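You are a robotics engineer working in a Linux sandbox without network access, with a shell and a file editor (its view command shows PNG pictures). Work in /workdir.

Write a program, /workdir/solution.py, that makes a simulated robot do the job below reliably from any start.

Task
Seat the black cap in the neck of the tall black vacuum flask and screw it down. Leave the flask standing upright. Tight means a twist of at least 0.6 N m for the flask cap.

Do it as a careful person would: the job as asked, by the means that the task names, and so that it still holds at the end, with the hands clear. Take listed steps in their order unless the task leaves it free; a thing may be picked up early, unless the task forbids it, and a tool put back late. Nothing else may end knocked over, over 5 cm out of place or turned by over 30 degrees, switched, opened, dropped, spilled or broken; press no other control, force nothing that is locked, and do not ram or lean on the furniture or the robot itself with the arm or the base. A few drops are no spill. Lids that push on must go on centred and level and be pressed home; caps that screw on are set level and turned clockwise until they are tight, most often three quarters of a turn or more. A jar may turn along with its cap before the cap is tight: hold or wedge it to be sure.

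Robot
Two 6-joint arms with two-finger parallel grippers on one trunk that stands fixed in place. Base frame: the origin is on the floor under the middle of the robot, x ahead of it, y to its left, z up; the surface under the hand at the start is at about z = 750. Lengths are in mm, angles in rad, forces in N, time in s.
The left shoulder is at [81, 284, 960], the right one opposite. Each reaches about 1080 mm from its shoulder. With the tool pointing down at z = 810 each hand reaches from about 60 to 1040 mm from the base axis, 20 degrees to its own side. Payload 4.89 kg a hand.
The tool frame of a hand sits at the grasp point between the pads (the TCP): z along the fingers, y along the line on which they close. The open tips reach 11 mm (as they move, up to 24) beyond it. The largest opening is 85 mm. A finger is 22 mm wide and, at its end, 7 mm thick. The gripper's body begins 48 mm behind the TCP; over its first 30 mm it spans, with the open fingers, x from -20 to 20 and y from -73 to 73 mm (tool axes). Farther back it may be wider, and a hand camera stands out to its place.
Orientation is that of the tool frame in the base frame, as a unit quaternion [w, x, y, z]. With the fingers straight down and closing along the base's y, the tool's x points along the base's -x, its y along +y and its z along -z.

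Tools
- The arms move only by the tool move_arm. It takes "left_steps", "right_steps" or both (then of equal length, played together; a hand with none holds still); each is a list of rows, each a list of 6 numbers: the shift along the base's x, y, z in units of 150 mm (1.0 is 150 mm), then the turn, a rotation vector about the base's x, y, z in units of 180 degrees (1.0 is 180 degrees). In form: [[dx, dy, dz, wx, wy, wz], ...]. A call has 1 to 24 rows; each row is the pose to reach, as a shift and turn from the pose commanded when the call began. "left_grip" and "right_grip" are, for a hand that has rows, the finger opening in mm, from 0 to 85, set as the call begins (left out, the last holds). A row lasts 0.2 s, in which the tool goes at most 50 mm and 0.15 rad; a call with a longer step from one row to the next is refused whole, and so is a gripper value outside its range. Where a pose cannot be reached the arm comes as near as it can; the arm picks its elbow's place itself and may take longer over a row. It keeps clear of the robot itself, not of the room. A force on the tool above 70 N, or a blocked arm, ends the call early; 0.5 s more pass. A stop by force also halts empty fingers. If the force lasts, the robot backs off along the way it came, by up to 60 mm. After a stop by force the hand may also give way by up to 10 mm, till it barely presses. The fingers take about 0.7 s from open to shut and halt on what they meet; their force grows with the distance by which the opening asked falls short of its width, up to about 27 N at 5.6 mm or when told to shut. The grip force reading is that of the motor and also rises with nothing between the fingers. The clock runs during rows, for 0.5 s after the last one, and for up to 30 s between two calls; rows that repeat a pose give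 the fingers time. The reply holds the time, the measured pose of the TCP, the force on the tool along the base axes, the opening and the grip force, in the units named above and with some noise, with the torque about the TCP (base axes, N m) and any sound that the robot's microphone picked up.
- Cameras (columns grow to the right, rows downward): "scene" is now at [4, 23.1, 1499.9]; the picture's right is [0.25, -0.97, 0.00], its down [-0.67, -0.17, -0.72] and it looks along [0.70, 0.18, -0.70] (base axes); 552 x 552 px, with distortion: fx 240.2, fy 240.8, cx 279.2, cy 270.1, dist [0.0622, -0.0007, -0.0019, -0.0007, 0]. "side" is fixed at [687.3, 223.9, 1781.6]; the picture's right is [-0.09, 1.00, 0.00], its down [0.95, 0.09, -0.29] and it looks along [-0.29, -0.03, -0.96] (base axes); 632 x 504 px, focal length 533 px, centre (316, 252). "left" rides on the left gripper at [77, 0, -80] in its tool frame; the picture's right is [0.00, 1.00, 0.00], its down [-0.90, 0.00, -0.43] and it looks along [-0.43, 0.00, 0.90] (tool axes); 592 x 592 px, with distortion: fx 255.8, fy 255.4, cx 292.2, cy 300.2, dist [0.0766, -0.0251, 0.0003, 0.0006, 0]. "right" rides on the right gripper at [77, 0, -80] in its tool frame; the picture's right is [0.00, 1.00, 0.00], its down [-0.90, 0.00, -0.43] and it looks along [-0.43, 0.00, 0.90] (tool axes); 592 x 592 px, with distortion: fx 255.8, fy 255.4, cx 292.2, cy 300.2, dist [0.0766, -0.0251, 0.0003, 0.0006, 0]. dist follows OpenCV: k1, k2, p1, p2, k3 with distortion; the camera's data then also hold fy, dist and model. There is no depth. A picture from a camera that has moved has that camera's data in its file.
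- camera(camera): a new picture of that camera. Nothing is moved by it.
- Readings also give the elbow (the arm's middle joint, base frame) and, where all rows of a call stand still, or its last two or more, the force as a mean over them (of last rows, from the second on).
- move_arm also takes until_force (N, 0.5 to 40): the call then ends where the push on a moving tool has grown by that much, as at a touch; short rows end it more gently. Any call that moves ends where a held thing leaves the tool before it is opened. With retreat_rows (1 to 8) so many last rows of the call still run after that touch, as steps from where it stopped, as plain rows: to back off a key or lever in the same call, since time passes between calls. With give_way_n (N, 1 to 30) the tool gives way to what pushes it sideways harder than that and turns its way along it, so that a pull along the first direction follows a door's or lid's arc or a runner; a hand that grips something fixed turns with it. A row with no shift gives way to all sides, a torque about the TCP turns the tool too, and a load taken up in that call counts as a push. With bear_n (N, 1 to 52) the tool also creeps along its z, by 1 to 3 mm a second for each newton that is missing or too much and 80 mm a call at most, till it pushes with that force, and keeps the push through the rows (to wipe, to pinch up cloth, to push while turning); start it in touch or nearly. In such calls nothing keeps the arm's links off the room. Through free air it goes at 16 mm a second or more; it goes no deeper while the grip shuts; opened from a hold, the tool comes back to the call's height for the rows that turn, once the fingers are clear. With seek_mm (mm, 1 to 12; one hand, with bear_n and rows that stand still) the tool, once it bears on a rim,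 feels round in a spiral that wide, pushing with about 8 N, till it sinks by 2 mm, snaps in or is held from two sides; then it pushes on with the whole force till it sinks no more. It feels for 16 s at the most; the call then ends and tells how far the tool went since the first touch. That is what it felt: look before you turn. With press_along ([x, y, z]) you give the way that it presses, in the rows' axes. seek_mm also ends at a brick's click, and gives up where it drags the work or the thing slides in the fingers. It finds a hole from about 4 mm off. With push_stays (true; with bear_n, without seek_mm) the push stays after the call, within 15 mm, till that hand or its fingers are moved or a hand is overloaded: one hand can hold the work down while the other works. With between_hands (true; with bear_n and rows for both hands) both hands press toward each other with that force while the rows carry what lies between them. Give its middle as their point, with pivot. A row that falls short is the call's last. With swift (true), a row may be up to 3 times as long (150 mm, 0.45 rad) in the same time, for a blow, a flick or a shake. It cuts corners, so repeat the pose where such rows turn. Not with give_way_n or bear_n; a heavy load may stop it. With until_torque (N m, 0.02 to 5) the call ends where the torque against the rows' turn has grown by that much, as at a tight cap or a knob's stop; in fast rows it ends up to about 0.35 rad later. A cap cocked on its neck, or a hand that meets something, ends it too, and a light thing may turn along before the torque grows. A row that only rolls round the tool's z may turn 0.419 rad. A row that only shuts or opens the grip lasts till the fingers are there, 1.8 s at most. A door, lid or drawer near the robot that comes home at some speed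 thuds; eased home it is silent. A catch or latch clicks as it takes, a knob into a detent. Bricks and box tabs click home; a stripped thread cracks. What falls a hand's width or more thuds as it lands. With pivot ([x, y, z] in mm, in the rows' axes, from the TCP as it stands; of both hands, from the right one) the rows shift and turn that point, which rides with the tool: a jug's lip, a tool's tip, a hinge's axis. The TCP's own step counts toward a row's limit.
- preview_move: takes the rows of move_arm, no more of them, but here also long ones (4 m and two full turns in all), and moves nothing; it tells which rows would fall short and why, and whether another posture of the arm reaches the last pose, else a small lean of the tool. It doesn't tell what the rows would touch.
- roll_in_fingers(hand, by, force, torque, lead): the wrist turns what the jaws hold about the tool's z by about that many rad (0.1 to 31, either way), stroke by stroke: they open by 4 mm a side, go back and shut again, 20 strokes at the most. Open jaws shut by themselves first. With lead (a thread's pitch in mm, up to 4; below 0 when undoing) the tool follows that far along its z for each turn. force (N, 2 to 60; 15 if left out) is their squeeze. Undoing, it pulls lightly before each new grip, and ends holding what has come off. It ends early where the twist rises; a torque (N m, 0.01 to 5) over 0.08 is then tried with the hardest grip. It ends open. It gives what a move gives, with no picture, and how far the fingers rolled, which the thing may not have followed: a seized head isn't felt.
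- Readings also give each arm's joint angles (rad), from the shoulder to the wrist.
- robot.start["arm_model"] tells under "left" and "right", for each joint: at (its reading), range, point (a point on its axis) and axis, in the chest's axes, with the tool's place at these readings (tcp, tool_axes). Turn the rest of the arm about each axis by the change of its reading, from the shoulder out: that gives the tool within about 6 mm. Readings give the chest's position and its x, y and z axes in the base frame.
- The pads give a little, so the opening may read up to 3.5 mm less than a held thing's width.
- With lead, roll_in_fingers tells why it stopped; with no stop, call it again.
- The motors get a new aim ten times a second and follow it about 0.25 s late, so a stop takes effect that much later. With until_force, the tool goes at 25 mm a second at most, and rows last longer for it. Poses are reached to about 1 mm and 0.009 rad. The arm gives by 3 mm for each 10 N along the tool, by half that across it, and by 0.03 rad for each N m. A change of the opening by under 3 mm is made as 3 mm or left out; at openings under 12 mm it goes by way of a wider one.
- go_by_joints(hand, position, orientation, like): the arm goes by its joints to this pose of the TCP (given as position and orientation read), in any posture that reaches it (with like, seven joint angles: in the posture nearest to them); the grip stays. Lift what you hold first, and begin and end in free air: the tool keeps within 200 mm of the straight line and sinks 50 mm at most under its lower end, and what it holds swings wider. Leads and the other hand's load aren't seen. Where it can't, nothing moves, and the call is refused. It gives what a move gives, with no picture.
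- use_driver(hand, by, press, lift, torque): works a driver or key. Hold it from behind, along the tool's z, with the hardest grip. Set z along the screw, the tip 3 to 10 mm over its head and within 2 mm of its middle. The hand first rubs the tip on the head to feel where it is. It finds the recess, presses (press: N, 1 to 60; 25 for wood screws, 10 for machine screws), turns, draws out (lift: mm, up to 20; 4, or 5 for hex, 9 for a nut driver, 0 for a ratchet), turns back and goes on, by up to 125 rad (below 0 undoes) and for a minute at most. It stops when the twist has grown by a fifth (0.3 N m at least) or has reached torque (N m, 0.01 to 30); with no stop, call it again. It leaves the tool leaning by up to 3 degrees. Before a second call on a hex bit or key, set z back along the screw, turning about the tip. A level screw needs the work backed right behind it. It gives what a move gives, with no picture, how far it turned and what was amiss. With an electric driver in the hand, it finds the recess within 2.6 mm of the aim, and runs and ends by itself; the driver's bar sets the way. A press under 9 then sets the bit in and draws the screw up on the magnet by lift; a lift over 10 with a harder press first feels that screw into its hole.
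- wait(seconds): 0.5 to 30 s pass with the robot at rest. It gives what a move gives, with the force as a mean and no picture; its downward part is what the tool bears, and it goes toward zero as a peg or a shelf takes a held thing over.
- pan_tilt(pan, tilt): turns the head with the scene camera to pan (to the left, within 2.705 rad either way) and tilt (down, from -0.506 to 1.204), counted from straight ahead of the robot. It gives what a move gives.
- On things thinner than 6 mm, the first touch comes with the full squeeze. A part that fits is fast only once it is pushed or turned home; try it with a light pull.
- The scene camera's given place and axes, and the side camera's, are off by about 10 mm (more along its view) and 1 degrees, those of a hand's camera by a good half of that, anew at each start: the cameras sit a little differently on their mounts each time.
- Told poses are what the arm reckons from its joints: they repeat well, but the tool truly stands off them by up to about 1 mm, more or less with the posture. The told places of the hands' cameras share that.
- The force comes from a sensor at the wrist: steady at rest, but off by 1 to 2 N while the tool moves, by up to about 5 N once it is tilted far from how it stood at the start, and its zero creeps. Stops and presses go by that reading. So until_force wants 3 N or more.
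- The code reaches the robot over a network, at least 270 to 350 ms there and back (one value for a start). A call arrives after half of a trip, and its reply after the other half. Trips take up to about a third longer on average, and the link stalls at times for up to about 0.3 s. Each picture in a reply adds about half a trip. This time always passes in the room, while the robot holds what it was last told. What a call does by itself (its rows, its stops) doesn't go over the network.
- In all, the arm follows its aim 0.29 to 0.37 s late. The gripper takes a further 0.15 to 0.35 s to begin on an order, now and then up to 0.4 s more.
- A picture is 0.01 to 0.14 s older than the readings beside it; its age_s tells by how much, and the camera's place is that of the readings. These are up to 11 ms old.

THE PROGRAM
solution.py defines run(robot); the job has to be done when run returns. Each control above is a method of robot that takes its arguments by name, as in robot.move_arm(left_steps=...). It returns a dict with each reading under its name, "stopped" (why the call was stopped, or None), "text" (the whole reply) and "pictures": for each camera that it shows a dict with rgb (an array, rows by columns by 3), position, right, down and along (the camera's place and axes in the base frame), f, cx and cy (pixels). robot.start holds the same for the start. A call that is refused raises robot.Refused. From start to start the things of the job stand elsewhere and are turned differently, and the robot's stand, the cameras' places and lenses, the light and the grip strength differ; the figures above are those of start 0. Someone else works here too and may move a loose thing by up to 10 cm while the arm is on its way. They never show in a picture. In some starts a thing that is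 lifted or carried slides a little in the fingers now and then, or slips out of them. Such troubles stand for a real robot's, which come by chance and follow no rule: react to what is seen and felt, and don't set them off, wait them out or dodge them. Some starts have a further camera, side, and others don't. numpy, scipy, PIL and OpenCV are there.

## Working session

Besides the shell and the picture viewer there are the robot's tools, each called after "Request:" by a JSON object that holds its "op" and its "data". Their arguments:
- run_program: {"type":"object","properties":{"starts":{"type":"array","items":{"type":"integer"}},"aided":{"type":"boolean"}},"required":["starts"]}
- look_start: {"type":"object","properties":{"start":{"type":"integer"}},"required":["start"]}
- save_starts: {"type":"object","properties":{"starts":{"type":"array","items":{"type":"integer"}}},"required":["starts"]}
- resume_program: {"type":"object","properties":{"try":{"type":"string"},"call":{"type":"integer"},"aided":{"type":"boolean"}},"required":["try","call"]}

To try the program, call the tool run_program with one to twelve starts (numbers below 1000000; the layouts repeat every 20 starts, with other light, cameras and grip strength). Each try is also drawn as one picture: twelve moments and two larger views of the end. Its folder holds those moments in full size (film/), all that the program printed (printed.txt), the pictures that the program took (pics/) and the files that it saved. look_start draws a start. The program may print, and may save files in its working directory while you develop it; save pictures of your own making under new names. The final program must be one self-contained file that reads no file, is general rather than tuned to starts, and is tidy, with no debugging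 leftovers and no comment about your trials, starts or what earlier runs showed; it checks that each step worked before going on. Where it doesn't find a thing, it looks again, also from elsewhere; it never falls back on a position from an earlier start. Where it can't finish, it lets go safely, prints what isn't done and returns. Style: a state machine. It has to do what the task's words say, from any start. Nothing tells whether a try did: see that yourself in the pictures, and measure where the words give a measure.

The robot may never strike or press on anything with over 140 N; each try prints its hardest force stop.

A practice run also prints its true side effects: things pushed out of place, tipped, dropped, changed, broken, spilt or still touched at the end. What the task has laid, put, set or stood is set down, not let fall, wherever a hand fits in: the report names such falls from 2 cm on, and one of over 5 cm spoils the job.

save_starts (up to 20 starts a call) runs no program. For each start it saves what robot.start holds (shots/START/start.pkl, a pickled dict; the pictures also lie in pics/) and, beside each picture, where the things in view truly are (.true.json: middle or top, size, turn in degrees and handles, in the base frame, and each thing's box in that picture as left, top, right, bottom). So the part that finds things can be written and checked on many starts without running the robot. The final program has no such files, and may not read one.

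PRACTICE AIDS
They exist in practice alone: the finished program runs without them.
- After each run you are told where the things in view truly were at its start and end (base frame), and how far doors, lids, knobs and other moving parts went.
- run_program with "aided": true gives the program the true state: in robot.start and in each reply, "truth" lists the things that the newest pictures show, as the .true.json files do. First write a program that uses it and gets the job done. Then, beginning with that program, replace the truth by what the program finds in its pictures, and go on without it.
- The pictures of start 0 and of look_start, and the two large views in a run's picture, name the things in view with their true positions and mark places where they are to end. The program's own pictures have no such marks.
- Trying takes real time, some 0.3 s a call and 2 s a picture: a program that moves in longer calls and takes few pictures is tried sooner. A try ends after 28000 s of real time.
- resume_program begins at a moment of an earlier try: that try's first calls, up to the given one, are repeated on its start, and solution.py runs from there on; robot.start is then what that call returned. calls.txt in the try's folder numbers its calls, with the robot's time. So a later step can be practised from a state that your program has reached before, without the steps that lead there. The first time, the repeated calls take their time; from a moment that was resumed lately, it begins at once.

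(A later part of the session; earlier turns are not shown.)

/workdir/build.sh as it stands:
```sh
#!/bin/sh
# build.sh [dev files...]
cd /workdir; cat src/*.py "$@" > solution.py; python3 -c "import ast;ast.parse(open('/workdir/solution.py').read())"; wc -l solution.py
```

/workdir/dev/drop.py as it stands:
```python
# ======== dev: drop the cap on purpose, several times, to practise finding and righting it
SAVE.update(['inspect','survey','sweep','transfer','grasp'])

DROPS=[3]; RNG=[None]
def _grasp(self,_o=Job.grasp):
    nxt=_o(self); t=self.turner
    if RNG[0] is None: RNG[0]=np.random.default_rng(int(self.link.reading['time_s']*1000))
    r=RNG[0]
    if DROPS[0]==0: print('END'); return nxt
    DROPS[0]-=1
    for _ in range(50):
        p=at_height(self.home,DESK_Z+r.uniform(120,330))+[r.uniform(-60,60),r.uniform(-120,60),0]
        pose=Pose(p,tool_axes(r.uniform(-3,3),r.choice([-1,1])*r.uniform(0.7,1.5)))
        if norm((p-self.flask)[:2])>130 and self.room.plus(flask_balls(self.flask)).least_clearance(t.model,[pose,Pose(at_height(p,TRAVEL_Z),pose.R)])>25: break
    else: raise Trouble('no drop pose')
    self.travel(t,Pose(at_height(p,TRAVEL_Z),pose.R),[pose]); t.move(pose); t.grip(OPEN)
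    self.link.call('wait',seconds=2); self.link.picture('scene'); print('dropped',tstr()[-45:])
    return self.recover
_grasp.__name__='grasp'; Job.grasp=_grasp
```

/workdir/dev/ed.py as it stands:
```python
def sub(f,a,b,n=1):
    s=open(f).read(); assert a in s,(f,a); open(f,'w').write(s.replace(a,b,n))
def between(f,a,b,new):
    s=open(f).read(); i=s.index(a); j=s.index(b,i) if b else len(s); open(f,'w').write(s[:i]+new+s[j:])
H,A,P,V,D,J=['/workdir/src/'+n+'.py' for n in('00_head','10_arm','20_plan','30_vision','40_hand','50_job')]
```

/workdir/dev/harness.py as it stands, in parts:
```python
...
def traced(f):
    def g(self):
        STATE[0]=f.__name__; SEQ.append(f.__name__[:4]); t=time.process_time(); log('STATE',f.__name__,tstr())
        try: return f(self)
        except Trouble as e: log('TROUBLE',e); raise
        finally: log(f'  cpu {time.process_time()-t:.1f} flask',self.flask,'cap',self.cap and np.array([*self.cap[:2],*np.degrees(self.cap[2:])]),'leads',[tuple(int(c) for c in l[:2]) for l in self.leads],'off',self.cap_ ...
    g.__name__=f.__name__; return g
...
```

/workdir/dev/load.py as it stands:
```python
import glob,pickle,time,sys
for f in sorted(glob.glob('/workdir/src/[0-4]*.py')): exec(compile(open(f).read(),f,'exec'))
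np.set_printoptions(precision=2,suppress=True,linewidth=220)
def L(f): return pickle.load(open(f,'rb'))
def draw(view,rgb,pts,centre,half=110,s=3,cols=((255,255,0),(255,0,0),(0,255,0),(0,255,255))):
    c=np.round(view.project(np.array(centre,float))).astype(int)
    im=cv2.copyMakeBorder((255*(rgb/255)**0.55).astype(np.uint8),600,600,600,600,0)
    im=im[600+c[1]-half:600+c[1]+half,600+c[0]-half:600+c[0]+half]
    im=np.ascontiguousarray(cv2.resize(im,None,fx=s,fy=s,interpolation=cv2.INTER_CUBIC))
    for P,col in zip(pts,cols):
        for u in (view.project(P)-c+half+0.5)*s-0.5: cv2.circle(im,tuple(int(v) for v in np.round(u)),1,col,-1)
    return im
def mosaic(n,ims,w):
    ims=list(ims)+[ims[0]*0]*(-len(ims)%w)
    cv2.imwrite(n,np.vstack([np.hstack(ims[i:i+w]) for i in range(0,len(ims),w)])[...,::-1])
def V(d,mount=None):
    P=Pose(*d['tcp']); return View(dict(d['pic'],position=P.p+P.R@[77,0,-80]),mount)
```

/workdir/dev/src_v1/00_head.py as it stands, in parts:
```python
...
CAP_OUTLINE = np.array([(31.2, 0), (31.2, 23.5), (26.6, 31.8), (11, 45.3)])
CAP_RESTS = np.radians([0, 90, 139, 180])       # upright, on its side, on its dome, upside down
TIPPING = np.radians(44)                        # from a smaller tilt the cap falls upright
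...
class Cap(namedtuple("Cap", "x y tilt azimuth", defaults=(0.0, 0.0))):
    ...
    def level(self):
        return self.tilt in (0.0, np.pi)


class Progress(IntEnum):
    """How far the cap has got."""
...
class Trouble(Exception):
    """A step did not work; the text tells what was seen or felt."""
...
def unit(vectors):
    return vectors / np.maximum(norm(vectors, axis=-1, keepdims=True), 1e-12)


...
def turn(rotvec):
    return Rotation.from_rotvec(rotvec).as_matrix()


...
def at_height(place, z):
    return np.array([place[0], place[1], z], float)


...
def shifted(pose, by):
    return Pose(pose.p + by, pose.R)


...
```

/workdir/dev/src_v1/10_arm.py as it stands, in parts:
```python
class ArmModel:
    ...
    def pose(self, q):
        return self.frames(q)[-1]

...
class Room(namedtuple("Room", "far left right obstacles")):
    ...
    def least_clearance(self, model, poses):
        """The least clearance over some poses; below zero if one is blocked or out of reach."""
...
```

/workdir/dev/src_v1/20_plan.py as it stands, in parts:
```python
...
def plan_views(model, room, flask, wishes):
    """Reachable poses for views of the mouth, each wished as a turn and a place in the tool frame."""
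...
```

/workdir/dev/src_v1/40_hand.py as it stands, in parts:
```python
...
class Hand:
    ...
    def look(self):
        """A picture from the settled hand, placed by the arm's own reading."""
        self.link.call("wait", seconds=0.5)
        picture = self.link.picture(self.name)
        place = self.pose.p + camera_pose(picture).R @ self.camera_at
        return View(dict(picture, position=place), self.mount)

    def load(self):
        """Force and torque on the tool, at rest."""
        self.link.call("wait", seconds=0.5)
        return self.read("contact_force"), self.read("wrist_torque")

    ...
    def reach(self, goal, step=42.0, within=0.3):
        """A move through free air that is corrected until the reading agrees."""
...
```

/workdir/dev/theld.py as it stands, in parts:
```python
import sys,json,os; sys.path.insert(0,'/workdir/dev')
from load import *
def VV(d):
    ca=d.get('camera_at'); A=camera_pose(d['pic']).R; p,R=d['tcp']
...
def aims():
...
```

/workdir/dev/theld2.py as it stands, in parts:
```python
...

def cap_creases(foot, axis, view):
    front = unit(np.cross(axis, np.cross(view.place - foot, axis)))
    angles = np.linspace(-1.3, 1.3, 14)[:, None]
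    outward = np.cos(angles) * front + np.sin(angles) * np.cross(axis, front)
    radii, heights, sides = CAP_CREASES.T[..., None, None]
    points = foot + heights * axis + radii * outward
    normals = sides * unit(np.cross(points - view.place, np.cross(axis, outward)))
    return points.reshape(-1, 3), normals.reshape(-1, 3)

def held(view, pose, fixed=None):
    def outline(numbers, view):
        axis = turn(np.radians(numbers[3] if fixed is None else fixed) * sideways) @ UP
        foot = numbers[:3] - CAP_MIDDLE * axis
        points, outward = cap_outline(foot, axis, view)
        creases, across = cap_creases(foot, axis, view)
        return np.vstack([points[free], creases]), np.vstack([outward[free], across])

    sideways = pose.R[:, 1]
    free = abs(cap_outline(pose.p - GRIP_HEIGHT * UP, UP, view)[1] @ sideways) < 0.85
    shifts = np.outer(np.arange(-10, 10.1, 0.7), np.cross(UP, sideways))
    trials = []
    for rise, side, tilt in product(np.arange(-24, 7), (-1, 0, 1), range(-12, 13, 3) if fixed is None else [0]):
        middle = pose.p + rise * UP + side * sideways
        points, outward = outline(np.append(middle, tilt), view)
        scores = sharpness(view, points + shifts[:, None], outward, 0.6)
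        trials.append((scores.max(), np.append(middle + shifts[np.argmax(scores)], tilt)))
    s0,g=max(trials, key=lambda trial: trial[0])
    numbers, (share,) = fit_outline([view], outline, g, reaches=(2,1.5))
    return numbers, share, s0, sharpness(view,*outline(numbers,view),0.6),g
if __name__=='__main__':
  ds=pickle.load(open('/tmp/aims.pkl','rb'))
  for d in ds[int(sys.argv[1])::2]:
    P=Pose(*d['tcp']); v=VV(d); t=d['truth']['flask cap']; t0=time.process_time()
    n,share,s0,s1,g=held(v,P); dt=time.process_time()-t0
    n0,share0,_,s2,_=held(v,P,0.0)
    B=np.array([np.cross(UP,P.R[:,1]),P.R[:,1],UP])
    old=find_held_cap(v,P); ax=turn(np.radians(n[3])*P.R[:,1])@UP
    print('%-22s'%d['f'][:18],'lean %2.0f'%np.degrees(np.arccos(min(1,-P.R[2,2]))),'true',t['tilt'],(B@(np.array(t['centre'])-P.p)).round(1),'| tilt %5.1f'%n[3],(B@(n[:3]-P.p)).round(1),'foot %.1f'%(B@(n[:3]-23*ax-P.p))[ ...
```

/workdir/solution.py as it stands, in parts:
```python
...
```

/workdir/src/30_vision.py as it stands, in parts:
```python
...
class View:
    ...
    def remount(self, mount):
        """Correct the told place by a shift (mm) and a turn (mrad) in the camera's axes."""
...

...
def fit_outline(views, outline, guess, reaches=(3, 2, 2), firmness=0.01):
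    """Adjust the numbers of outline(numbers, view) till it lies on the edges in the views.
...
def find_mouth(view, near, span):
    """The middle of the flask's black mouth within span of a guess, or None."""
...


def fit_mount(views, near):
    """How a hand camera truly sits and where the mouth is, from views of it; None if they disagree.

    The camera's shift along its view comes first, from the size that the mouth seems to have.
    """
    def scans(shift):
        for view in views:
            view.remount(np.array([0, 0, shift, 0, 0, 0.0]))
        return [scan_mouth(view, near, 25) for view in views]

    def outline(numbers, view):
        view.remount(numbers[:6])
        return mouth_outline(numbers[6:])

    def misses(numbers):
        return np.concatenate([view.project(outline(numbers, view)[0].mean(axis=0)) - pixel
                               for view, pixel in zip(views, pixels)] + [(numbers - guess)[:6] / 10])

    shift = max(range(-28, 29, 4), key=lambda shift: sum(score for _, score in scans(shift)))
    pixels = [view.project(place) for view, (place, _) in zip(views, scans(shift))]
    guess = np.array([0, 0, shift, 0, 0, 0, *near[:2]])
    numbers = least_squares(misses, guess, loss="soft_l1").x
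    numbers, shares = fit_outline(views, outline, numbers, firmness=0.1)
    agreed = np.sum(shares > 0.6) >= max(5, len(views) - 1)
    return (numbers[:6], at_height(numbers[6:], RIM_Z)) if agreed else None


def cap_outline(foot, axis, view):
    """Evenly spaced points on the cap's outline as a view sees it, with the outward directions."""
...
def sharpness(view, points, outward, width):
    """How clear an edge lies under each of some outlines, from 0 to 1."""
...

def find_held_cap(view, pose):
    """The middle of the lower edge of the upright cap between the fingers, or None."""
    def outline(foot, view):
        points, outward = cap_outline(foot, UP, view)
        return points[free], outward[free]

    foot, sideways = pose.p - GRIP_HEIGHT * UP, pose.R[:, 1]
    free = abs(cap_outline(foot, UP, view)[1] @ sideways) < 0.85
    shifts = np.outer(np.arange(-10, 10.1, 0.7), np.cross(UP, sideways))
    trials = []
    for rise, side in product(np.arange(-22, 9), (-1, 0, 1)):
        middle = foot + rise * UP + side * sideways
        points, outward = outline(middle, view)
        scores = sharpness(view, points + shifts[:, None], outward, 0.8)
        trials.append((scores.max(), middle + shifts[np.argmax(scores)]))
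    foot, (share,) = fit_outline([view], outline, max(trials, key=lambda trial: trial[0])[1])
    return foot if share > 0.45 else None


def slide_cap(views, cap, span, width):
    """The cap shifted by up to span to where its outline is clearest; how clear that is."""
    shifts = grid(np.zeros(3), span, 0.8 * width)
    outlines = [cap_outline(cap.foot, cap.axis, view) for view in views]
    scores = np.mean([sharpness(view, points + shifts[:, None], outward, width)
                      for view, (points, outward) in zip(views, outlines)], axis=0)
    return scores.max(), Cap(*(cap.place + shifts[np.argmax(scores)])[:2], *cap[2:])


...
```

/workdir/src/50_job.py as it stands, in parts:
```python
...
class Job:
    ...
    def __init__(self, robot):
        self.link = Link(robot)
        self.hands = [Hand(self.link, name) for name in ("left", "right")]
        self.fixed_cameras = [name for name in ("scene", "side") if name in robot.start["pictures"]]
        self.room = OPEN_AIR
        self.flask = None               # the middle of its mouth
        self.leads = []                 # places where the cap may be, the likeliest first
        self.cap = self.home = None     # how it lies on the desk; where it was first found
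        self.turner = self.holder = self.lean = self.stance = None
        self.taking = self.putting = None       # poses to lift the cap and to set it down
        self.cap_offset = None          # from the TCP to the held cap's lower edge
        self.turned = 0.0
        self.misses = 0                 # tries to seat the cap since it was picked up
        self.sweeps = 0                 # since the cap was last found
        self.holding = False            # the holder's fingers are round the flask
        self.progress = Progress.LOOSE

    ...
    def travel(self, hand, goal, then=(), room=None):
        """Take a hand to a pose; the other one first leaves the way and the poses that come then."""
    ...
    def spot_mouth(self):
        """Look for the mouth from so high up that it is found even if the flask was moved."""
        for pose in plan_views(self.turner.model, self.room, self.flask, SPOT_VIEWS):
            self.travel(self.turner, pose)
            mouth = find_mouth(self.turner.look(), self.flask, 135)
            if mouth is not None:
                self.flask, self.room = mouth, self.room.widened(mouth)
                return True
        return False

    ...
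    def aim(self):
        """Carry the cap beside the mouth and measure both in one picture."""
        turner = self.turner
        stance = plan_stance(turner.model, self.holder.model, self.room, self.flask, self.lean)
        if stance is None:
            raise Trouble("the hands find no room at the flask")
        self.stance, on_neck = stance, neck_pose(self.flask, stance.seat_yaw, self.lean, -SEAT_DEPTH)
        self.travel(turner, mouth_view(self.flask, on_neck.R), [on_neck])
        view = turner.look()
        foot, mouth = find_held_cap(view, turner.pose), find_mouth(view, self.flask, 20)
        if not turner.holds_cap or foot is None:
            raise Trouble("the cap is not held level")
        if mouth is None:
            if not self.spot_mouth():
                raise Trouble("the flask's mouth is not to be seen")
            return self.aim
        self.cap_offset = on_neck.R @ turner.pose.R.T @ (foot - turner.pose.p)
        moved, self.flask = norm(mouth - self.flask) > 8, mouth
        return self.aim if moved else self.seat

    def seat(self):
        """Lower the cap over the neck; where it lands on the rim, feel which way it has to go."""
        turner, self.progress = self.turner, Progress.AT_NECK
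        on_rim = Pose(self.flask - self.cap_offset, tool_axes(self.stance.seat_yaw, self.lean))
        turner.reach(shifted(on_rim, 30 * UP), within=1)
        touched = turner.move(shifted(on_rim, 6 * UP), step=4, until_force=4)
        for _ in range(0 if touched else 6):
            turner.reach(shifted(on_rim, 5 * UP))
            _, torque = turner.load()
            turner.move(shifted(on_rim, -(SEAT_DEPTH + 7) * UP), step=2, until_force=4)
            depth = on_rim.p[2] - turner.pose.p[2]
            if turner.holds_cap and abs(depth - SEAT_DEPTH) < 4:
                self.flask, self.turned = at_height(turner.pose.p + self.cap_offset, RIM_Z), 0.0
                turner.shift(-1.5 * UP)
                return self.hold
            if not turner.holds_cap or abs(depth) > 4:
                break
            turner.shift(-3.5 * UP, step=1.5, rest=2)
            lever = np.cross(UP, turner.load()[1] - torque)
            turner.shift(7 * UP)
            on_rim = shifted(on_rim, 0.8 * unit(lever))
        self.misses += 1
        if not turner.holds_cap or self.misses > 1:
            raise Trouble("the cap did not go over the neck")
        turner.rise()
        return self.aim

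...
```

View /workdir/pics/rings.png

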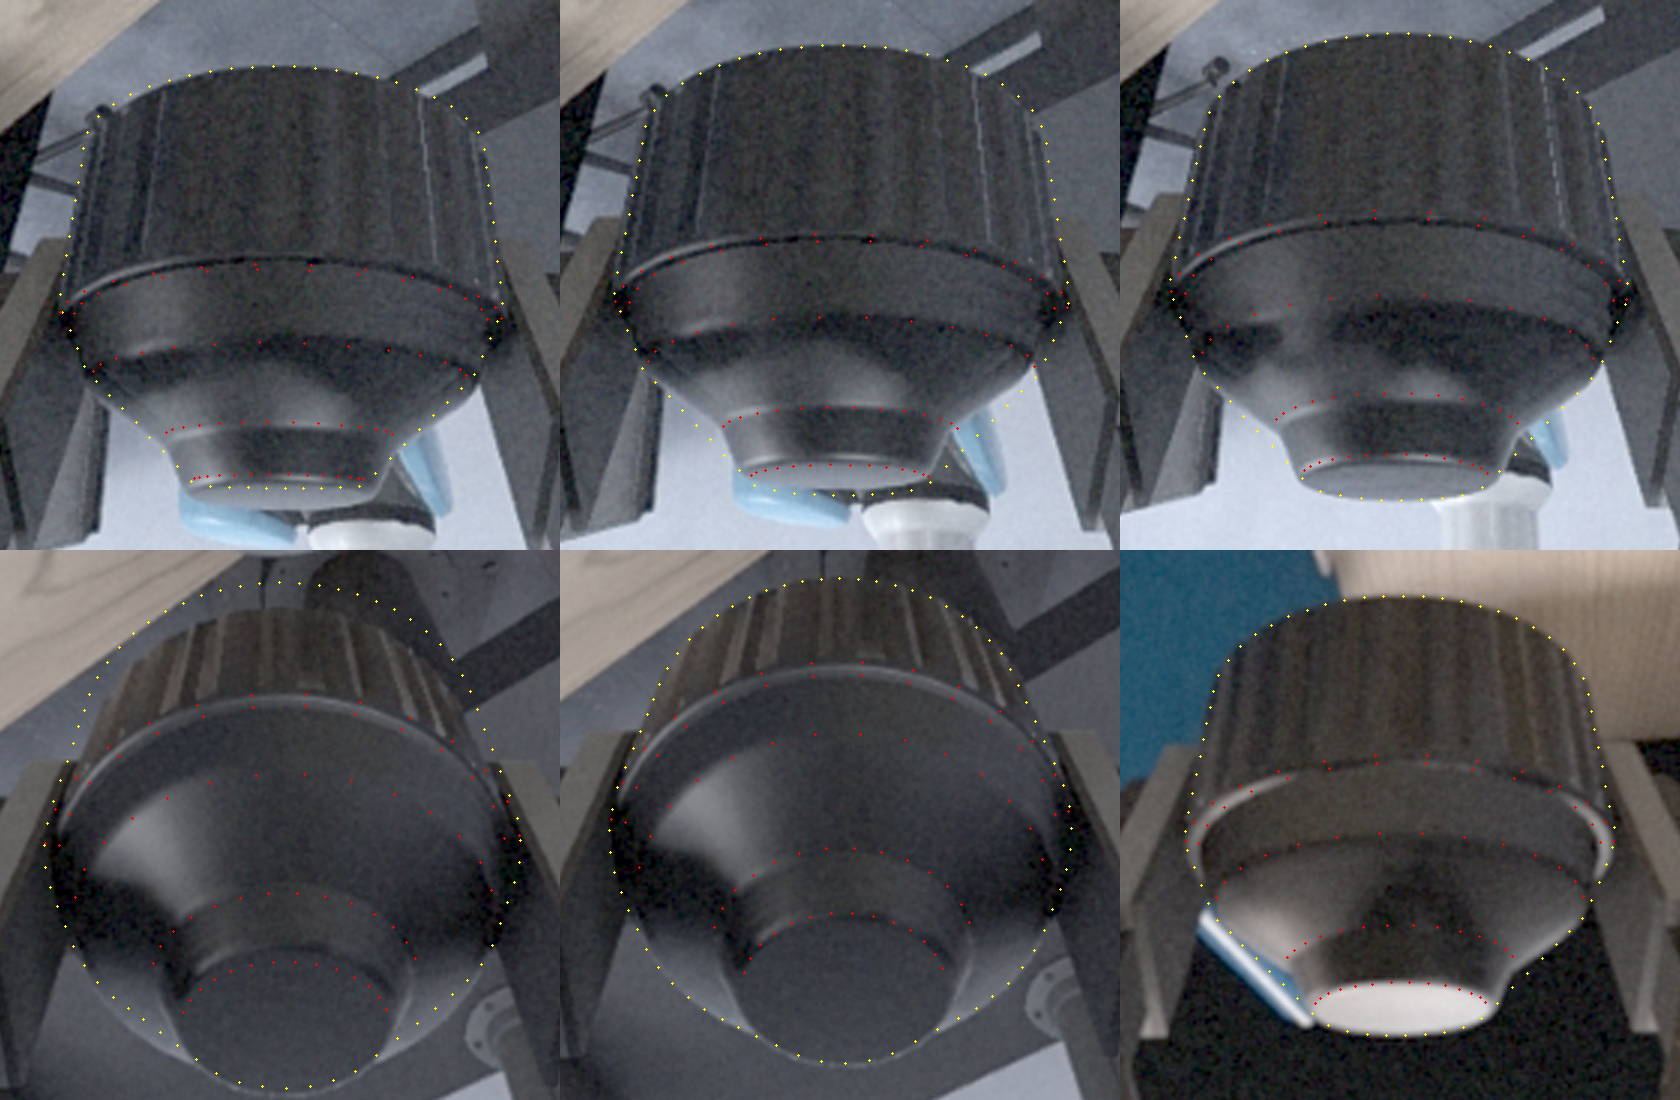

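```bash
cd /workdir && python3 - <<'E'
import sys; sys.path.insert(0,'dev')
from ed import *
sub(H,"CAP_RESTS = ",'''# Creases on the cap: (radius, height, 1 or -1 as it is mostly lighter outside or inside).
CAP_CREASES = np.array([(30.75, 25.25, -1), (29, 25.25, 1), (25.5, 32.5, 1), (15.25, 39.5, 1),
                        (11.25, 44.75, -1)])
CAP_RESTS = ''')
between(V,"def find_held_cap(","def slide_cap(",'''def cap_creases(foot, axis, view):
    """Points on the near half of the cap's creases, with the directions to their lighter sides."""
    front = unit(np.cross(axis, np.cross(view.place - foot, axis)))
    angles = np.linspace(-1.3, 1.3, 14)[:, None]
    outward = np.cos(angles) * front + np.sin(angles) * np.cross(axis, front)
    radii, heights, sides = CAP_CREASES.T[..., None, None]
    points = foot + heights * axis + radii * outward
    across = sides * unit(np.cross(points - view.place, np.cross(axis, outward)))
    return points.reshape(-1, 3), across.reshape(-1, 3)


def find_held_cap(view, pose):
    """How the cap sits between the fingers, or None.

    Gives the middle of its lower edge and the turn about the closing line that makes it level.
    """
    def placed(numbers):
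        axis = turn(np.radians(numbers[3]) * sideways) @ UP
        return numbers[:3] - CAP_MIDDLE * axis, axis

    def outline(numbers, view):
        edge, creases = cap_outline(*placed(numbers), view), cap_creases(*placed(numbers), view)
        return [np.vstack([outer[free], inner]) for outer, inner in zip(edge, creases)]

    sideways = pose.R[:, 1]
    free = abs(cap_outline(pose.p - GRIP_HEIGHT * UP, UP, view)[1] @ sideways) < 0.85
    shifts = np.outer(np.arange(-10, 10.1, 0.5), np.cross(UP, sideways))
    fits = []
    for tilt in range(-12, 13, 2):
        trials = []
        for rise in range(-24, 7):
            points, outward = outline(np.append(pose.p + rise * UP, tilt), view)
            scores = sharpness(view, points + shifts[:, None], outward, 0.6)
            trials.append((scores.max(), [*(pose.p + rise * UP + shifts[np.argmax(scores)]), tilt]))
        numbers, (share,) = fit_outline([view], outline, max(trials)[1], (2, 1.5), firmness=0.3)
        fits.append((share - 0.004 * abs(numbers[3]), list(numbers)))
    share, numbers = max(fits)
    foot, axis = placed(np.array(numbers))
    return (foot, turn(np.cross(axis, UP))) if share > 0.35 else None


''')
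E
cat > dev/theld3.py <<'E'
import sys; sys.path.insert(0,'/workdir/dev')
from theld import *
import load
SH=[]
_f=load.fit_outline
def spy(views,*a,**k):
    r=_f(views,*a,**k); SH.append((r[1][0],r[0][3])); return r
load.fit_outline=spy
ds=pickle.load(open('/tmp/aims.pkl','rb'))
for d in ds[int(sys.argv[1])::2]:
    P=Pose(*d['tcp']); v=VV(d); t=d['truth']['flask cap']; t0=time.process_time(); SH.clear()
    r=find_held_cap(v,P); dt=time.process_time()-t0
    B=np.array([np.cross(UP,P.R[:,1]),P.R[:,1],UP]); best=max(SH,key=lambda s:s[0]-0.004*abs(s[1])); far=[s for s in SH if abs(s[1]-best[1])>3]
    print('%-22s'%d['f'][:18],'lean %2.0f'%np.degrees(np.arccos(min(1,-P.R[2,2]))),'true',t['tilt'],(B@(np.array(t['centre'])-P.p)).round(1),'| share %.2f tilt %5.1f'%best,r and (B@(r[0]-P.p)).round(1),'other %.2f %5.1f'%max(far),'%.1fs'%dt,flush=True)
E
(python3 dev/theld3.py 0 > /tmp/a.txt 2>&1 &); python3 dev/theld3.py 1 > /tmp/b.txt 2>&1; sleep 5; sort /tmp/a.txt /tmp/b.txt
```

```text
017_start77/37_aim     lean 14 true 0 [-0.2  0.7 -3.4] | share 0.71 tilt   0.6 [ -0.2   0.2 -26. ] other 0.60  -4.1 6.8s
017_start77/49_aim     lean 14 true 0 [ 0.5  0.3 -2.7] | share 0.73 tilt   0.2 [  0.3   0.3 -25. ] other 0.56  -4.6 7.1s
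017_start77/61_aim     lean 14 true 0 [-0.   0.4 -2.9] | share 0.73 tilt  -0.2 [ -0.6   0.3 -25.7] other 0.54  -5.2 7.0s
017_start77/73_aim     lean 14 true 0 [-0.5  0.4 -3.3] | share 0.73 tilt   0.3 [ -0.2   0.4 -26.4] other 0.56  -5.0 7.2s
018_start100/22_ai     lean  0 true 1 [ -0.1  -0.1 -12.8] | share 0.77 tilt   0.6 [  0.4   0.1 -34.1] other 0.53 -11.5 6.9s
018_start101/22_ai     lean  0 true 0 [ 0.6  0.6 -4. ] | share 0.67 tilt  -0.0 [  0.3   0.2 -25.4] other 0.50   4.0 7.5s
018_start102/22_ai     lean  0 true 0 [ 0.2  0.1 -3.3] | share 0.56 tilt   0.2 [ -0.1  -0.1 -25.3] other 0.39  -9.0 7.1s
018_start103/22_ai     lean  0 true 0 [ 0.2 -0.4 -3.2] | share 0.71 tilt  -0.3 [ -0.1  -0.2 -25. ] other 0.45 -12.7 7.5s
024_start109/21_ai     lean  0 true 0 [ 0.3 -0.  -3.1] | share 0.70 tilt  -0.3 [ -0.   -0.2 -25. ] other 0.53  -6.3 6.8s
024_start124/21_ai     lean  0 true 1 [ 0.1  0.1 -4.5] | share 0.54 tilt   0.0 [ -0.3   0.2 -26.3] other 0.46 -12.7 6.4s
024_start135/21_ai     lean  0 true 0 [ 0.7 -0.8 -3.1] | share 0.73 tilt   0.0 [ -0.1   0.3 -25.6] other 0.49   3.8 6.6s
025_start108/39_ai     lean  0 true 0 [-0.1  0.4 -2.6] | share 0.65 tilt  -0.2 [ -0.8  -0.3 -25.3] other 0.50  -4.2 6.3s
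025_start110/21_ai     lean  0 true 1 [ 0.5 -0.5 -3. ] | share 0.65 tilt  -0.1 [ -0.2   0.3 -24.6] other 0.45 -12.0 6.7s
025_start111/21_ai     lean  0 true 0 [ 0.  -0.1 -3.5] | share 0.50 tilt   0.0 [ -1.   -0.  -26.5] other 0.41 -12.5 6.0s
025_start112/21_ai     lean  0 true 1 [ 0.5  0.  -3.6] | share 0.73 tilt  -1.0 [  0.6  -0.5 -24.6] other 0.45   3.4 6.9s
025_start113/21_ai     lean  1 true 1 [-0.   0.7 -3. ] | share 0.53 tilt  -0.2 [ -0.5   0.2 -26.2] other 0.46   3.2 7.0s
025_start114/21_ai     lean  0 true 0 [-0.2 -0.1 -2.7] | share 0.59 tilt   0.4 [ -0.4  -0.2 -25.9] other 0.42  -5.2 6.9s
025_start116/21_ai     lean  0 true 1 [ 0.4  0.7 -2.6] | share 0.62 tilt  -0.1 [ -0.6  -0.1 -25.8] other 0.41   4.0 6.5s
025_start117/21_ai     lean 26 true 1 [-0.4  0.4 -3.1] | share 0.73 tilt  -0.3 [ -0.4   0.2 -25.4] other 0.60  -4.4 7.5s
025_start118/21_ai     lean  0 true 0 [ 0.2 -0.4 -3.3] | share 0.73 tilt   0.3 [  0.1  -0.  -25.4] other 0.49  -6.3 6.4s
025_start119/21_ai     lean  0 true 1 [-0.3 -0.2 -3.8] | share 0.66 tilt  -0.4 [ -0.4   0.1 -25.7] other 0.47  -7.7 6.6s
025_start121/21_ai     lean  0 true 0 [-0.  -0.4 -3.8] | share 0.71 tilt  -1.2 [  0.1   0.2 -23.6] other 0.47  -6.9 6.8s
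025_start123/21_ai     lean  0 true 0 [-0.3  0.3 -3.7] | share 0.65 tilt  -0.8 [ -0.1  -0.  -24.2] other 0.47  -6.0 6.8s
029_start161/21_ai     lean  0 true 0 [-0.  -0.1 -3.2] | share 0.66 tilt  -1.2 [ -0.4  -0.1 -24.3] other 0.47  -5.9 7.4s
029_start163/21_ai     lean  0 true 0 [-0.1  0.  -4.2] | share 0.72 tilt  -0.0 [  0.    0.1 -25.4] other 0.42   3.4 6.9s
029_start166/21_ai     lean  0 true 1 [ 0.2  0.4 -3.8] | share 0.56 tilt  -0.3 [ -1.   -0.4 -26.8] other 0.46   4.8 7.1s
029_start170/21_ai     lean  0 true 0 [-0.3  0.3 -4.2] | share 0.71 tilt  -0.2 [ -0.2   0.1 -25.7] other 0.46   4.5 7.1s
029_start172/21_ai     lean  0 true 1 [-0.1  0.1 -3.5] | share 0.70 tilt  -1.0 [ -0.1   0.1 -24.9] other 0.49 -12.5 7.0s
029_start177/21_ai     lean 26 true 1 [-0.1  0.4 -4.3] | share 0.71 tilt   1.5 [  0.    0.1 -26.6] other 0.66  -1.5 7.2s
030_start167/44_ai     lean  0 true 0 [ 0.3  0.9 -4.1] | share 0.73 tilt  -0.6 [ -0.2   0.3 -25.3] other 0.50  -3.6 6.8s
030_start167/45_ai     lean  0 true 1 [ 1.  -0.9 -4. ] | share 0.63 tilt  -0.9 [ -0.3   0.3 -25.7] other 0.47   3.0 7.3s
030_start167/46_ai     lean  0 true 0 [ 0.   0.7 -3.3] | share 0.69 tilt  -0.3 [ -0.2   0.3 -25.4] other 0.47  -5.4 7.0s
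030_start167/47_ai     lean  0 true 0 [ 0.9  0.9 -4. ] | share 0.70 tilt  -1.2 [ -0.4   0.2 -25.3] other 0.48   1.8 7.7s
030_start167/48_ai     lean  0 true 0 [ 0.4  0.2 -4.1] | share 0.69 tilt  -0.5 [ -0.3   0.4 -25.3] other 0.46  -5.7 7.7s
030_start167/49_ai     lean  0 true 0 [ 0.9  0.3 -3.9] | share 0.66 tilt  -0.4 [ -0.2   0.3 -25.3] other 0.46  -5.4 7.2s
030_start167/50_ai     lean 12 true 12 [-0.3 -1.3 -3.3] | share 0.64 tilt -11.1 [ -4.1   0.3 -24.9] other 0.46  -7.0 7.4s
030_start167/51_ai     lean  0 true 0 [ 1.   0.7 -3.7] | share 0.68 tilt  -1.3 [ -0.5   0.2 -25.3] other 0.50   2.2 7.5s
030_start167/76_ai     lean  0 true 1 [-5.4  0.6 -3.9] | share 0.72 tilt  -0.8 [ -6.1   0.4 -25.3] other 0.45  -5.7 7.5s
030_start167/88_ai     lean  0 true 0 [ 0.2  1.1 -3.5] | share 0.74 tilt  -0.1 [ -0.5   0.3 -25.2] other 0.47  -4.9 6.6s
030_start169/55_ai     lean  0 true 0 [  1.7  -0.5 -14.2] | share 0.71 tilt  -0.1 [ -0.2   0.4 -37.7] other 0.48  -6.2 6.8s
030_start169/56_ai     lean  1 true 1 [  1.5   0.2 -15.1] | share 0.65 tilt   0.6 [  0.2   0.3 -37.8] other 0.46  -6.2 6.6s
030_start169/57_ai     lean  0 true 0 [  1.2  -0.1 -14.7] | share 0.76 tilt   0.2 [  0.    0.6 -37.6] other 0.47 -10.7 6.4s
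030_start173/112_a     lean  0 true 1 [-0.6 -0.8 -3.1] | share 0.54 tilt  -0.6 [ -0.6  -0.1 -25.5] other 0.46 -11.8 7.1s
030_start173/113_a     lean  0 true 2 [-0.  -0.4 -2.8] | share 0.52 tilt  -1.5 [ -0.9  -0.1 -25.6] other 0.46  -8.5 7.2s
030_start173/143_a     lean  0 true 0 [ 0.4  0.4 -3.7] | share 0.62 tilt  -0.5 [  0.    0.1 -25.5] other 0.51  -4.3 7.1s
030_start173/80_ai     lean  0 true 0 [-0.9 -0.4 -3.5] | share 0.63 tilt  -0.0 [ -0.4   0.2 -25.7] other 0.44   3.2 6.7s
030_start173/81_ai     lean 12 true 12 [-1.2  0.7 -2.8] | share 0.49 tilt -12.4 [ -5.5   0.3 -25. ] other 0.42  -8.7 7.2s
030_start173/82_ai     lean  0 true 0 [-0.9 -0.2 -3.3] | share 0.63 tilt  -0.2 [ -0.4   0.1 -25.7] other 0.45  -6.9 6.4s
030_start173/83_ai     lean  0 true 0 [-0.2  0.1 -2.8] | share 0.64 tilt  -0.2 [ -0.4   0.  -25.6] other 0.46 -11.7 7.2s
030_start173/84_ai     lean  0 true 1 [-0.6  0.6 -2.9] | share 0.63 tilt   0.2 [ -0.3   0.2 -25.6] other 0.47 -11.1 6.7s
030_start173/85_ai     lean  0 true 1 [ 0.4 -0.  -3.3] | share 0.64 tilt   0.2 [ -0.2   0.1 -25.7] other 0.48  -6.3 7.1s
030_start173/86_ai     lean 24 true 24 [-1.7  0.5 -3. ] | share 0.33 tilt  -8.5 None other 0.32  12.1 7.7s
030_start173/87_ai     lean  0 true 0 [-0.4  0.3 -3.6] | share 0.66 tilt  -0.3 [ -0.5   0.  -25.6] other 0.48  -6.3 6.6s
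036_start176/21_ai     lean  0 true 0 [-1.   0.3 -4.1] | share 0.60 tilt   0.3 [ -1.   -0.1 -26.4] other 0.40   4.7 6.7s
036_start176/22_ai     lean  0 true 0 [-0.9 -0.  -3.1] | share 0.62 tilt   0.5 [ -0.9   0.2 -25.4] other 0.40  -6.7 6.4s
036_start176/23_ai     lean 12 true 12 [-1.  -0.2 -3.1] | share 0.57 tilt -11.7 [ -6.    0.  -24.6] other 0.42  -8.2 6.9s
036_start176/24_ai     lean  0 true 0 [-0.8  0.   3.8] | share 0.61 tilt   0.4 [ -1.1   0.1 -18.4] other 0.43   6.5 6.4s
036_start176/27_ai     lean  0 true 1 [-0.1 -0.2 -3.2] | share 0.59 tilt  -0.2 [ -0.8  -0.  -25.7] other 0.41 -10.8 7.4s
036_start179/108_a     lean 14 true 1 [ 1.2 -0.3 -5.1] | share 0.70 tilt  -1.2 [  0.1   0.1 -26.6] other 0.61  -4.3 7.2s
036_start179/144_a     lean 14 true 1 [ 0.2  0.1 -3.1] | share 0.67 tilt   0.6 [ -0.1  -0.3 -25.7] other 0.50   5.5 6.9s
036_start179/147_a     lean 14 true 0 [ 0.1  0.6 -3.4] | share 0.68 tilt   0.4 [ -0.7  -0.1 -25.9] other 0.59   4.8 6.7s
036_start187/21_ai     lean  0 true 1 [ 0.2 -0.1 -2.8] | share 0.78 tilt  -0.3 [  0.1  -0.1 -25. ] other 0.53  -6.1 6.8s
036_start187/22_ai     lean  0 true 0 [-1.2 -0.6 -7.5] | share 0.84 tilt  -0.0 [ -0.1  -0.  -29.6] other 0.53  -4.8 6.7s
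036_start187/23_ai     lean  0 true 0 [-0.4  1.5 -7.3] | share 0.72 tilt   0.4 [ -0.1  -0.2 -30. ] other 0.61   3.6 6.3s
036_start187/24_ai     lean  0 true 0 [-0.6 -0.4 -8. ] | share 0.72 tilt   0.6 [  0.   -0.2 -29.7] other 0.57  -5.4 6.6s
036_start187/27_ai     lean  0 true 0 [-0.6 -0.8 -4.5] | share 0.71 tilt   0.2 [  0.   -0.1 -26.3] other 0.57  -5.7 6.3s
036_start187/60_ai     lean  0 true 0 [-1.  -0.3 -4.3] | share 0.76 tilt   0.1 [ -0.2  -0.1 -25.8] other 0.56  -5.4 6.3s
036_start189/21_ai     lean  0 true 1 [-0.3  0.3 -3.1] | share 0.73 tilt   0.2 [ -0.4   0.3 -25.9] other 0.46 -12.0 6.4s
036_start189/22_ai     lean  0 true 1 [ 0.   0.1 -4. ] | share 0.66 tilt   0.9 [  0.1   0.5 -25.8] other 0.47  -6.1 6.2s
036_start189/23_ai     lean 12 true 12 [-0.9  1.  -3.9] | share 0.64 tilt -11.7 [ -6.1   0.3 -25.7] other 0.40  -6.0 6.9s
036_start189/24_ai     lean  0 true 1 [ 0.4  0.  -3.8] | share 0.72 tilt  -0.3 [ -0.5   0.4 -25.5] other 0.47 -12.1 6.8s
036_start189/27_ai     lean  0 true 0 [ 0.3 -0.1 -3.5] | share 0.73 tilt  -0.0 [ -0.4   0.2 -26. ] other 0.49  -5.5 6.2s
037_start172/21_ai     lean  0 true 0 [-0.1 -0.5 -3.8] | share 0.72 tilt  -0.5 [ -0.3   0.1 -25. ] other 0.49  -6.3 6.1s
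037_start179/44_ai     lean 26 true 5 [ 0.1  0.1 -7.2] | share 0.58 tilt   2.3 [  2.    0.  -27.4] other 0.57  10.6 6.1s
037_start179/45_ai     lean 26 true 4 [-0.2  0.1 -7.2] | share 0.60 tilt   3.2 [  2.    0.2 -28. ] other 0.56   9.6 6.5s
037_start179/58_ai     lean 26 true 0 [ 0.4  0.2 -3.2] | share 0.60 tilt   1.9 [  0.3   0.3 -26.6] other 0.59  -1.2 6.2s
037_start189/21_ai     lean  0 true 0 [-0.4 -0.1 -3.3] | share 0.71 tilt  -0.3 [ -0.7   0.2 -24.7] other 0.46  -5.9 5.9s
037_start193/21_ai     lean  0 true 0 [-0.1  0.4 -0.1] | share 0.52 tilt  -1.7 [  0.    0.3 -20.7] other 0.37   7.3 5.7s
039_start1009/21_a     lean  0 true 0 [-0.3 -0.2 -3.5] | share 0.73 tilt  -0.6 [  0.2  -0.1 -25.2] other 0.52  -5.3 5.7s
039_start1011/21_a     lean  0 true 0 [-0.5 -0.2 -2.5] | share 0.50 tilt   0.3 [ -0.5  -0.1 -25.7] other 0.44  -2.8 5.6s
```

```bash
cd /workdir && python3 - <<'E'
import sys; sys.path.insert(0,'dev')
from ed import *
between(V,"def find_held_cap(","def slide_cap(",'''def find_held_cap(view, pose):
    """The middle of the lower edge and the axis of the cap between the fingers, or None.

    The cap may have slid along the pads and tipped about the line on which they close.
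    """
    def placed(numbers):
        axis = turn(np.radians(numbers[3]) * sideways) @ UP
        return numbers[:3] - CAP_MIDDLE * axis, axis

    def outline(numbers, view):
        edge, creases = cap_outline(*placed(numbers), view), cap_creases(*placed(numbers), view)
        return [np.vstack([outer[free], inner]) for outer, inner in zip(edge, creases)]

    sideways = pose.R[:, 1]
    free = abs(cap_outline(pose.p - GRIP_HEIGHT * UP, UP, view)[1] @ sideways) < 0.85
    shifts = np.outer(np.arange(-10, 10.1, 0.5), np.cross(UP, sideways))
    best, best_share = None, 0.38
    for degrees in sorted(range(-8, 9, 2), key=abs):
        trials = []
        for middle in pose.p + np.outer(range(-24, 7), UP):
            points, outward = outline(np.append(middle, degrees), view)
            scores = sharpness(view, points + shifts[:, None], outward, 0.6)
            trials.append((scores.max(), [*(middle + shifts[np.argmax(scores)]), degrees]))
        numbers, (share,) = fit_outline([view], outline, max(trials)[1], (2, 1.5), firmness=0.3)
        share -= 0.004 * abs(numbers[3])
        if share > best_share:
            best, best_share = placed(numbers), share
        if share > 0.6:
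            break
    return best


''')
# first sighting with an unmeasured camera
sub(V,'''def fit_mount(views, near):''','''def find_mouth_roughly(view, near, span):
    """The same for a camera whose shift along its view has not been measured."""
    for shift in (0, -10, 10, -20, 20):
        view.remount(np.array([0, 0, shift, 0, 0, 0.0]))
        mouth = find_mouth(view, near, span)
        if mouth is not None:
            return mouth
    return None


def fit_mount(views, near):''')
sub(J,'''        for pose in plan_views(self.turner.model, self.room, self.flask, SPOT_VIEWS):
            self.travel(self.turner, pose)
            mouth = find_mouth(self.turner.look(), self.flask, 135)
''','''        find = find_mouth_roughly if self.turner.mount is None else find_mouth
        for pose in plan_views(self.turner.model, self.room, self.flask, SPOT_VIEWS):
            self.travel(self.turner, pose)
            mouth = find(self.turner.look(), self.flask, 135)
''')
sub(J,"        self.cap_offset = None          # from the TCP to the held cap's lower edge\n",
      "        self.on_rim = None              # the pose that has the held cap level on the rim\n")
between(J,"        foot, mouth = find_held_cap(view, turner.pose)","        turner.reach(shifted(on_rim, 30 * UP), within=1)",'''        held, mouth = find_held_cap(view, turner.pose), find_mouth(view, self.flask, 20)
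        if not turner.holds_cap or held is None:
            raise Trouble("the cap is not seen upright between the fingers")
        if mouth is None:
            if not self.spot_mouth():
                raise Trouble("the flask's mouth is not to be seen")
            return self.aim
        (foot, axis), (p, R) = held, turner.pose
        tipped = np.cross(axis, UP)
        level = turn(tipped) @ R if norm(tipped) > np.radians(2) else on_neck.R
        self.on_rim = Pose(mouth - level @ R.T @ (foot - p), level)
        if self.room.least_clearance(turner.model, [self.on_rim]) < 0:
            raise Trouble("the hand has no room to hold the cap level")
        moved, self.flask = norm(mouth - self.flask) > 8, mouth
        return self.aim if moved else self.seat

    def seat(self):
        """Lower the cap over the neck; where it lands on the rim, feel which way it has to go."""
        turner, on_rim, self.progress = self.turner, self.on_rim, Progress.AT_NECK
''')
sub(J,'''                self.flask, self.turned = at_height(turner.pose.p + self.cap_offset, RIM_Z), 0.0
''','''                self.flask = at_height(self.flask + turner.pose.p - self.on_rim.p, RIM_Z)
                self.turned = 0.0
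''')
sub(J,'''        if not turner.holds_cap or self.misses > 1:
            raise Trouble("the cap did not go over the neck")
''','''        if not turner.holds_cap:
            raise Trouble("the fingers lost the cap at the neck")
        if self.misses > 1:
            turner.mount = None     # to be measured anew
            raise Trouble("the cap did not go over the neck")
''')
E
sed -i "s/'off',self.cap_offset/'off',self.on_rim and self.flask-self.on_rim.p/" dev/harness.py; grep -n "cap_offset" src/*.py dev/inject.py dev/drop.py; sed -n '/def retake/,/def hold/p' src/50_job.py; cat dev/inject.py
```

```text
dev/inject.py:39:        on_rim = Pose(self.flask - self.cap_offset, tool_axes(self.stance.seat_yaw, self.lean))
    def retake(self):
        """Grip the cap where it was left on the flask, unless the mouth is seen open."""
        reached, self.progress = self.progress, Progress.LOOSE
        if self.spot_mouth():
            return self.survey
        pose = neck_pose(self.flask, self.stance.seat_yaw, self.lean, -SEAT_DEPTH)
        self.travel(self.turner, shifted(pose, 75 * UP), [pose])
        self.turner.creep(pose)
        self.turner.grip_cap()
        self.progress = reached
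        if reached == Progress.SEATED:
            return self.hold
        self.turner.rise()
        return self.aim

    def aim(self):
        """Carry the cap beside the mouth and measure both in one picture."""
        turner = self.turner
        stance = plan_stance(turner.model, self.holder.model, self.room, self.flask, self.lean)
        if stance is None:
            raise Trouble("the hands find no room at the flask")
        self.stance, on_neck = stance, neck_pose(self.flask, stance.seat_yaw, self.lean, -SEAT_DEPTH)
        self.travel(turner, mouth_view(self.flask, on_neck.R), [on_neck])
        view = turner.look()
        held, mouth = find_held_cap(view, turner.pose), find_mouth(view, self.flask, 20)
        if not turner.holds_cap or held is None:
            raise Trouble("the cap is not seen upright between the fingers")
        if mouth is None:
            if not self.spot_mouth():
                raise Trouble("the flask's mouth is not to be seen")
            return self.aim
        (foot, axis), (p, R) = held, turner.pose
        tipped = np.cross(axis, UP)
        level = turn(tipped) @ R if norm(tipped) > np.radians(2) else on_neck.R
        self.on_rim = Pose(mouth - level @ R.T @ (foot - p), level)
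        if self.room.least_clearance(turner.model, [self.on_rim]) < 0:
            raise Trouble("the hand has no room to hold the cap level")
        moved, self.flask = norm(mouth - self.flask) > 8, mouth
        return self.aim if moved else self.seat

    def seat(self):
        """Lower the cap over the neck; where it lands on the rim, feel which way it has to go."""
        turner, on_rim, self.progress = self.turner, self.on_rim, Progress.AT_NECK
        turner.reach(shifted(on_rim, 30 * UP), within=1)
        touched = turner.move(shifted(on_rim, 6 * UP), step=4, until_force=4)
        for _ in range(0 if touched else 6):
            turner.reach(shifted(on_rim, 5 * UP))
            _, torque = turner.load()
            turner.move(shifted(on_rim, -(SEAT_DEPTH + 7) * UP), step=2, until_force=4)
            depth = on_rim.p[2] - turner.pose.p[2]
            if turner.holds_cap and abs(depth - SEAT_DEPTH) < 4:
                self.flask = at_height(self.flask + turner.pose.p - self.on_rim.p, RIM_Z)
                self.turned = 0.0
                turner.shift(-1.5 * UP)
                return self.hold
            if not turner.holds_cap or abs(depth) > 4:
                break
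            turner.shift(-3.5 * UP, step=1.5, rest=2)
            lever = np.cross(UP, turner.load()[1] - torque)
            turner.shift(7 * UP)
            on_rim = shifted(on_rim, 0.8 * unit(lever))
        self.misses += 1
        if not turner.holds_cap:
            raise Trouble("the fingers lost the cap at the neck")
        if self.misses > 1:
            turner.mount = None     # to be measured anew
            raise Trouble("the cap did not go over the neck")
        turner.rise()
        return self.aim

    def hold(self):
# ======== dev: exercise the recovery paths by injected faults
SAVE.update(['aim','grasp','check','inspect'])
TODO=['seat60','lose','hold','unscrew','screw']; RNG=[None]
def due(k):
    if k in TODO: TODO.remove(k); print('inject',k); log('INJECT',k); return True
def off(self,d):
    if RNG[0] is None: RNG[0]=np.random.default_rng(int(self.link.reading['time_s']*1000))
    for _ in range(50):
        a=RNG[0].uniform(0,2*np.pi); v=d*np.array([np.cos(a),np.sin(a),0])
        if 430<self.flask[0]+v[0]<830: break
    return v
def patch(name):
    def deco(f):
        o=getattr(Job,name)
        def g(self): return f(self,o)
        g.__name__=name; setattr(Job,name,g)
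    return deco
@patch('calibrate')
def _(self,o):
    if due('cal'): self.flask=self.flask+off(self,90)
    return o(self)
@patch('grasp')
def _(self,o):
    if due('cap'):
        for _ in range(40):
            v=off(self,90); c=Cap(*(self.cap.place+v)[:2]); t,free=plan_grasp(self.turner.model,self.room.plus(flask_balls(self.flask)),c,self.lean)
            if free>10: self.cap,self.taking=c,t; break
    return o(self)
@patch('aim')
def _(self,o):
    if due('aim'): self.flask=self.flask+off(self,95)
    return o(self)
@patch('seat')
def _(self,o):
    if due('seat15'): self.flask=self.flask+off(self,15); self.misses=-1
    elif due('seat60'): self.flask=self.flask+off(self,60)
    elif due('lose'):
        t=self.turner; self.progress=Progress.AT_NECK
        on_rim = Pose(self.flask - self.cap_offset, tool_axes(self.stance.seat_yaw, self.lean))
        t.reach(shifted(on_rim,30*UP)); t.reach(shifted(on_rim,3*UP)); t.grip(OPEN); raise Trouble('lost')
    return o(self)
@patch('hold')
def _(self,o):
    n=o(self)
    if due('hold'): raise Trouble('hold fault')
    return n
@patch('screw')
def _(self,o):
    st=self.stance
    if due('unscrew'):
        self.regrip(st.first_yaw); self.spin(min(1.5,st.first_yaw-st.last_yaw),step=0.1); return self.unscrew
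    if due('screw'):
        self.regrip(st.first_yaw); self.spin(min(1.5,st.first_yaw-st.last_yaw),step=0.1); self.turner.grip(OPEN); raise Trouble('screw fault')
    return o(self)
```

```bash
cd /workdir && cat > dev/tilt.py <<'E'
# ======== dev: the cap is gripped tipped, to test the levelling
_g=Job.grasp; N=[0]
def grasp(self):
    if N[0]==0:
        rng=np.random.default_rng(int(self.link.reading['time_s']*1000)); a=rng.choice([-7,-5,-3.5,3.5,5,7]); print('tipped by',a)
        p,R=self.taking; self.taking=Pose(p,turn(np.radians(a)*R[:,1])@R)
    N[0]+=1
    return _g(self)
Job.grasp=grasp
E
./build.sh && python3 dev/lint.py; ./build.sh dev/harness.py dev/opt.py dev/tilt.py
```

```text
1436 solution.py
undefined []
attrs? {'p', '_replace', 'left', 'y', 'far', 'obstacles', 'right', 'tilt', 'azimuth', 'x'}
unused ['run']
long []
1486 solution.py
```

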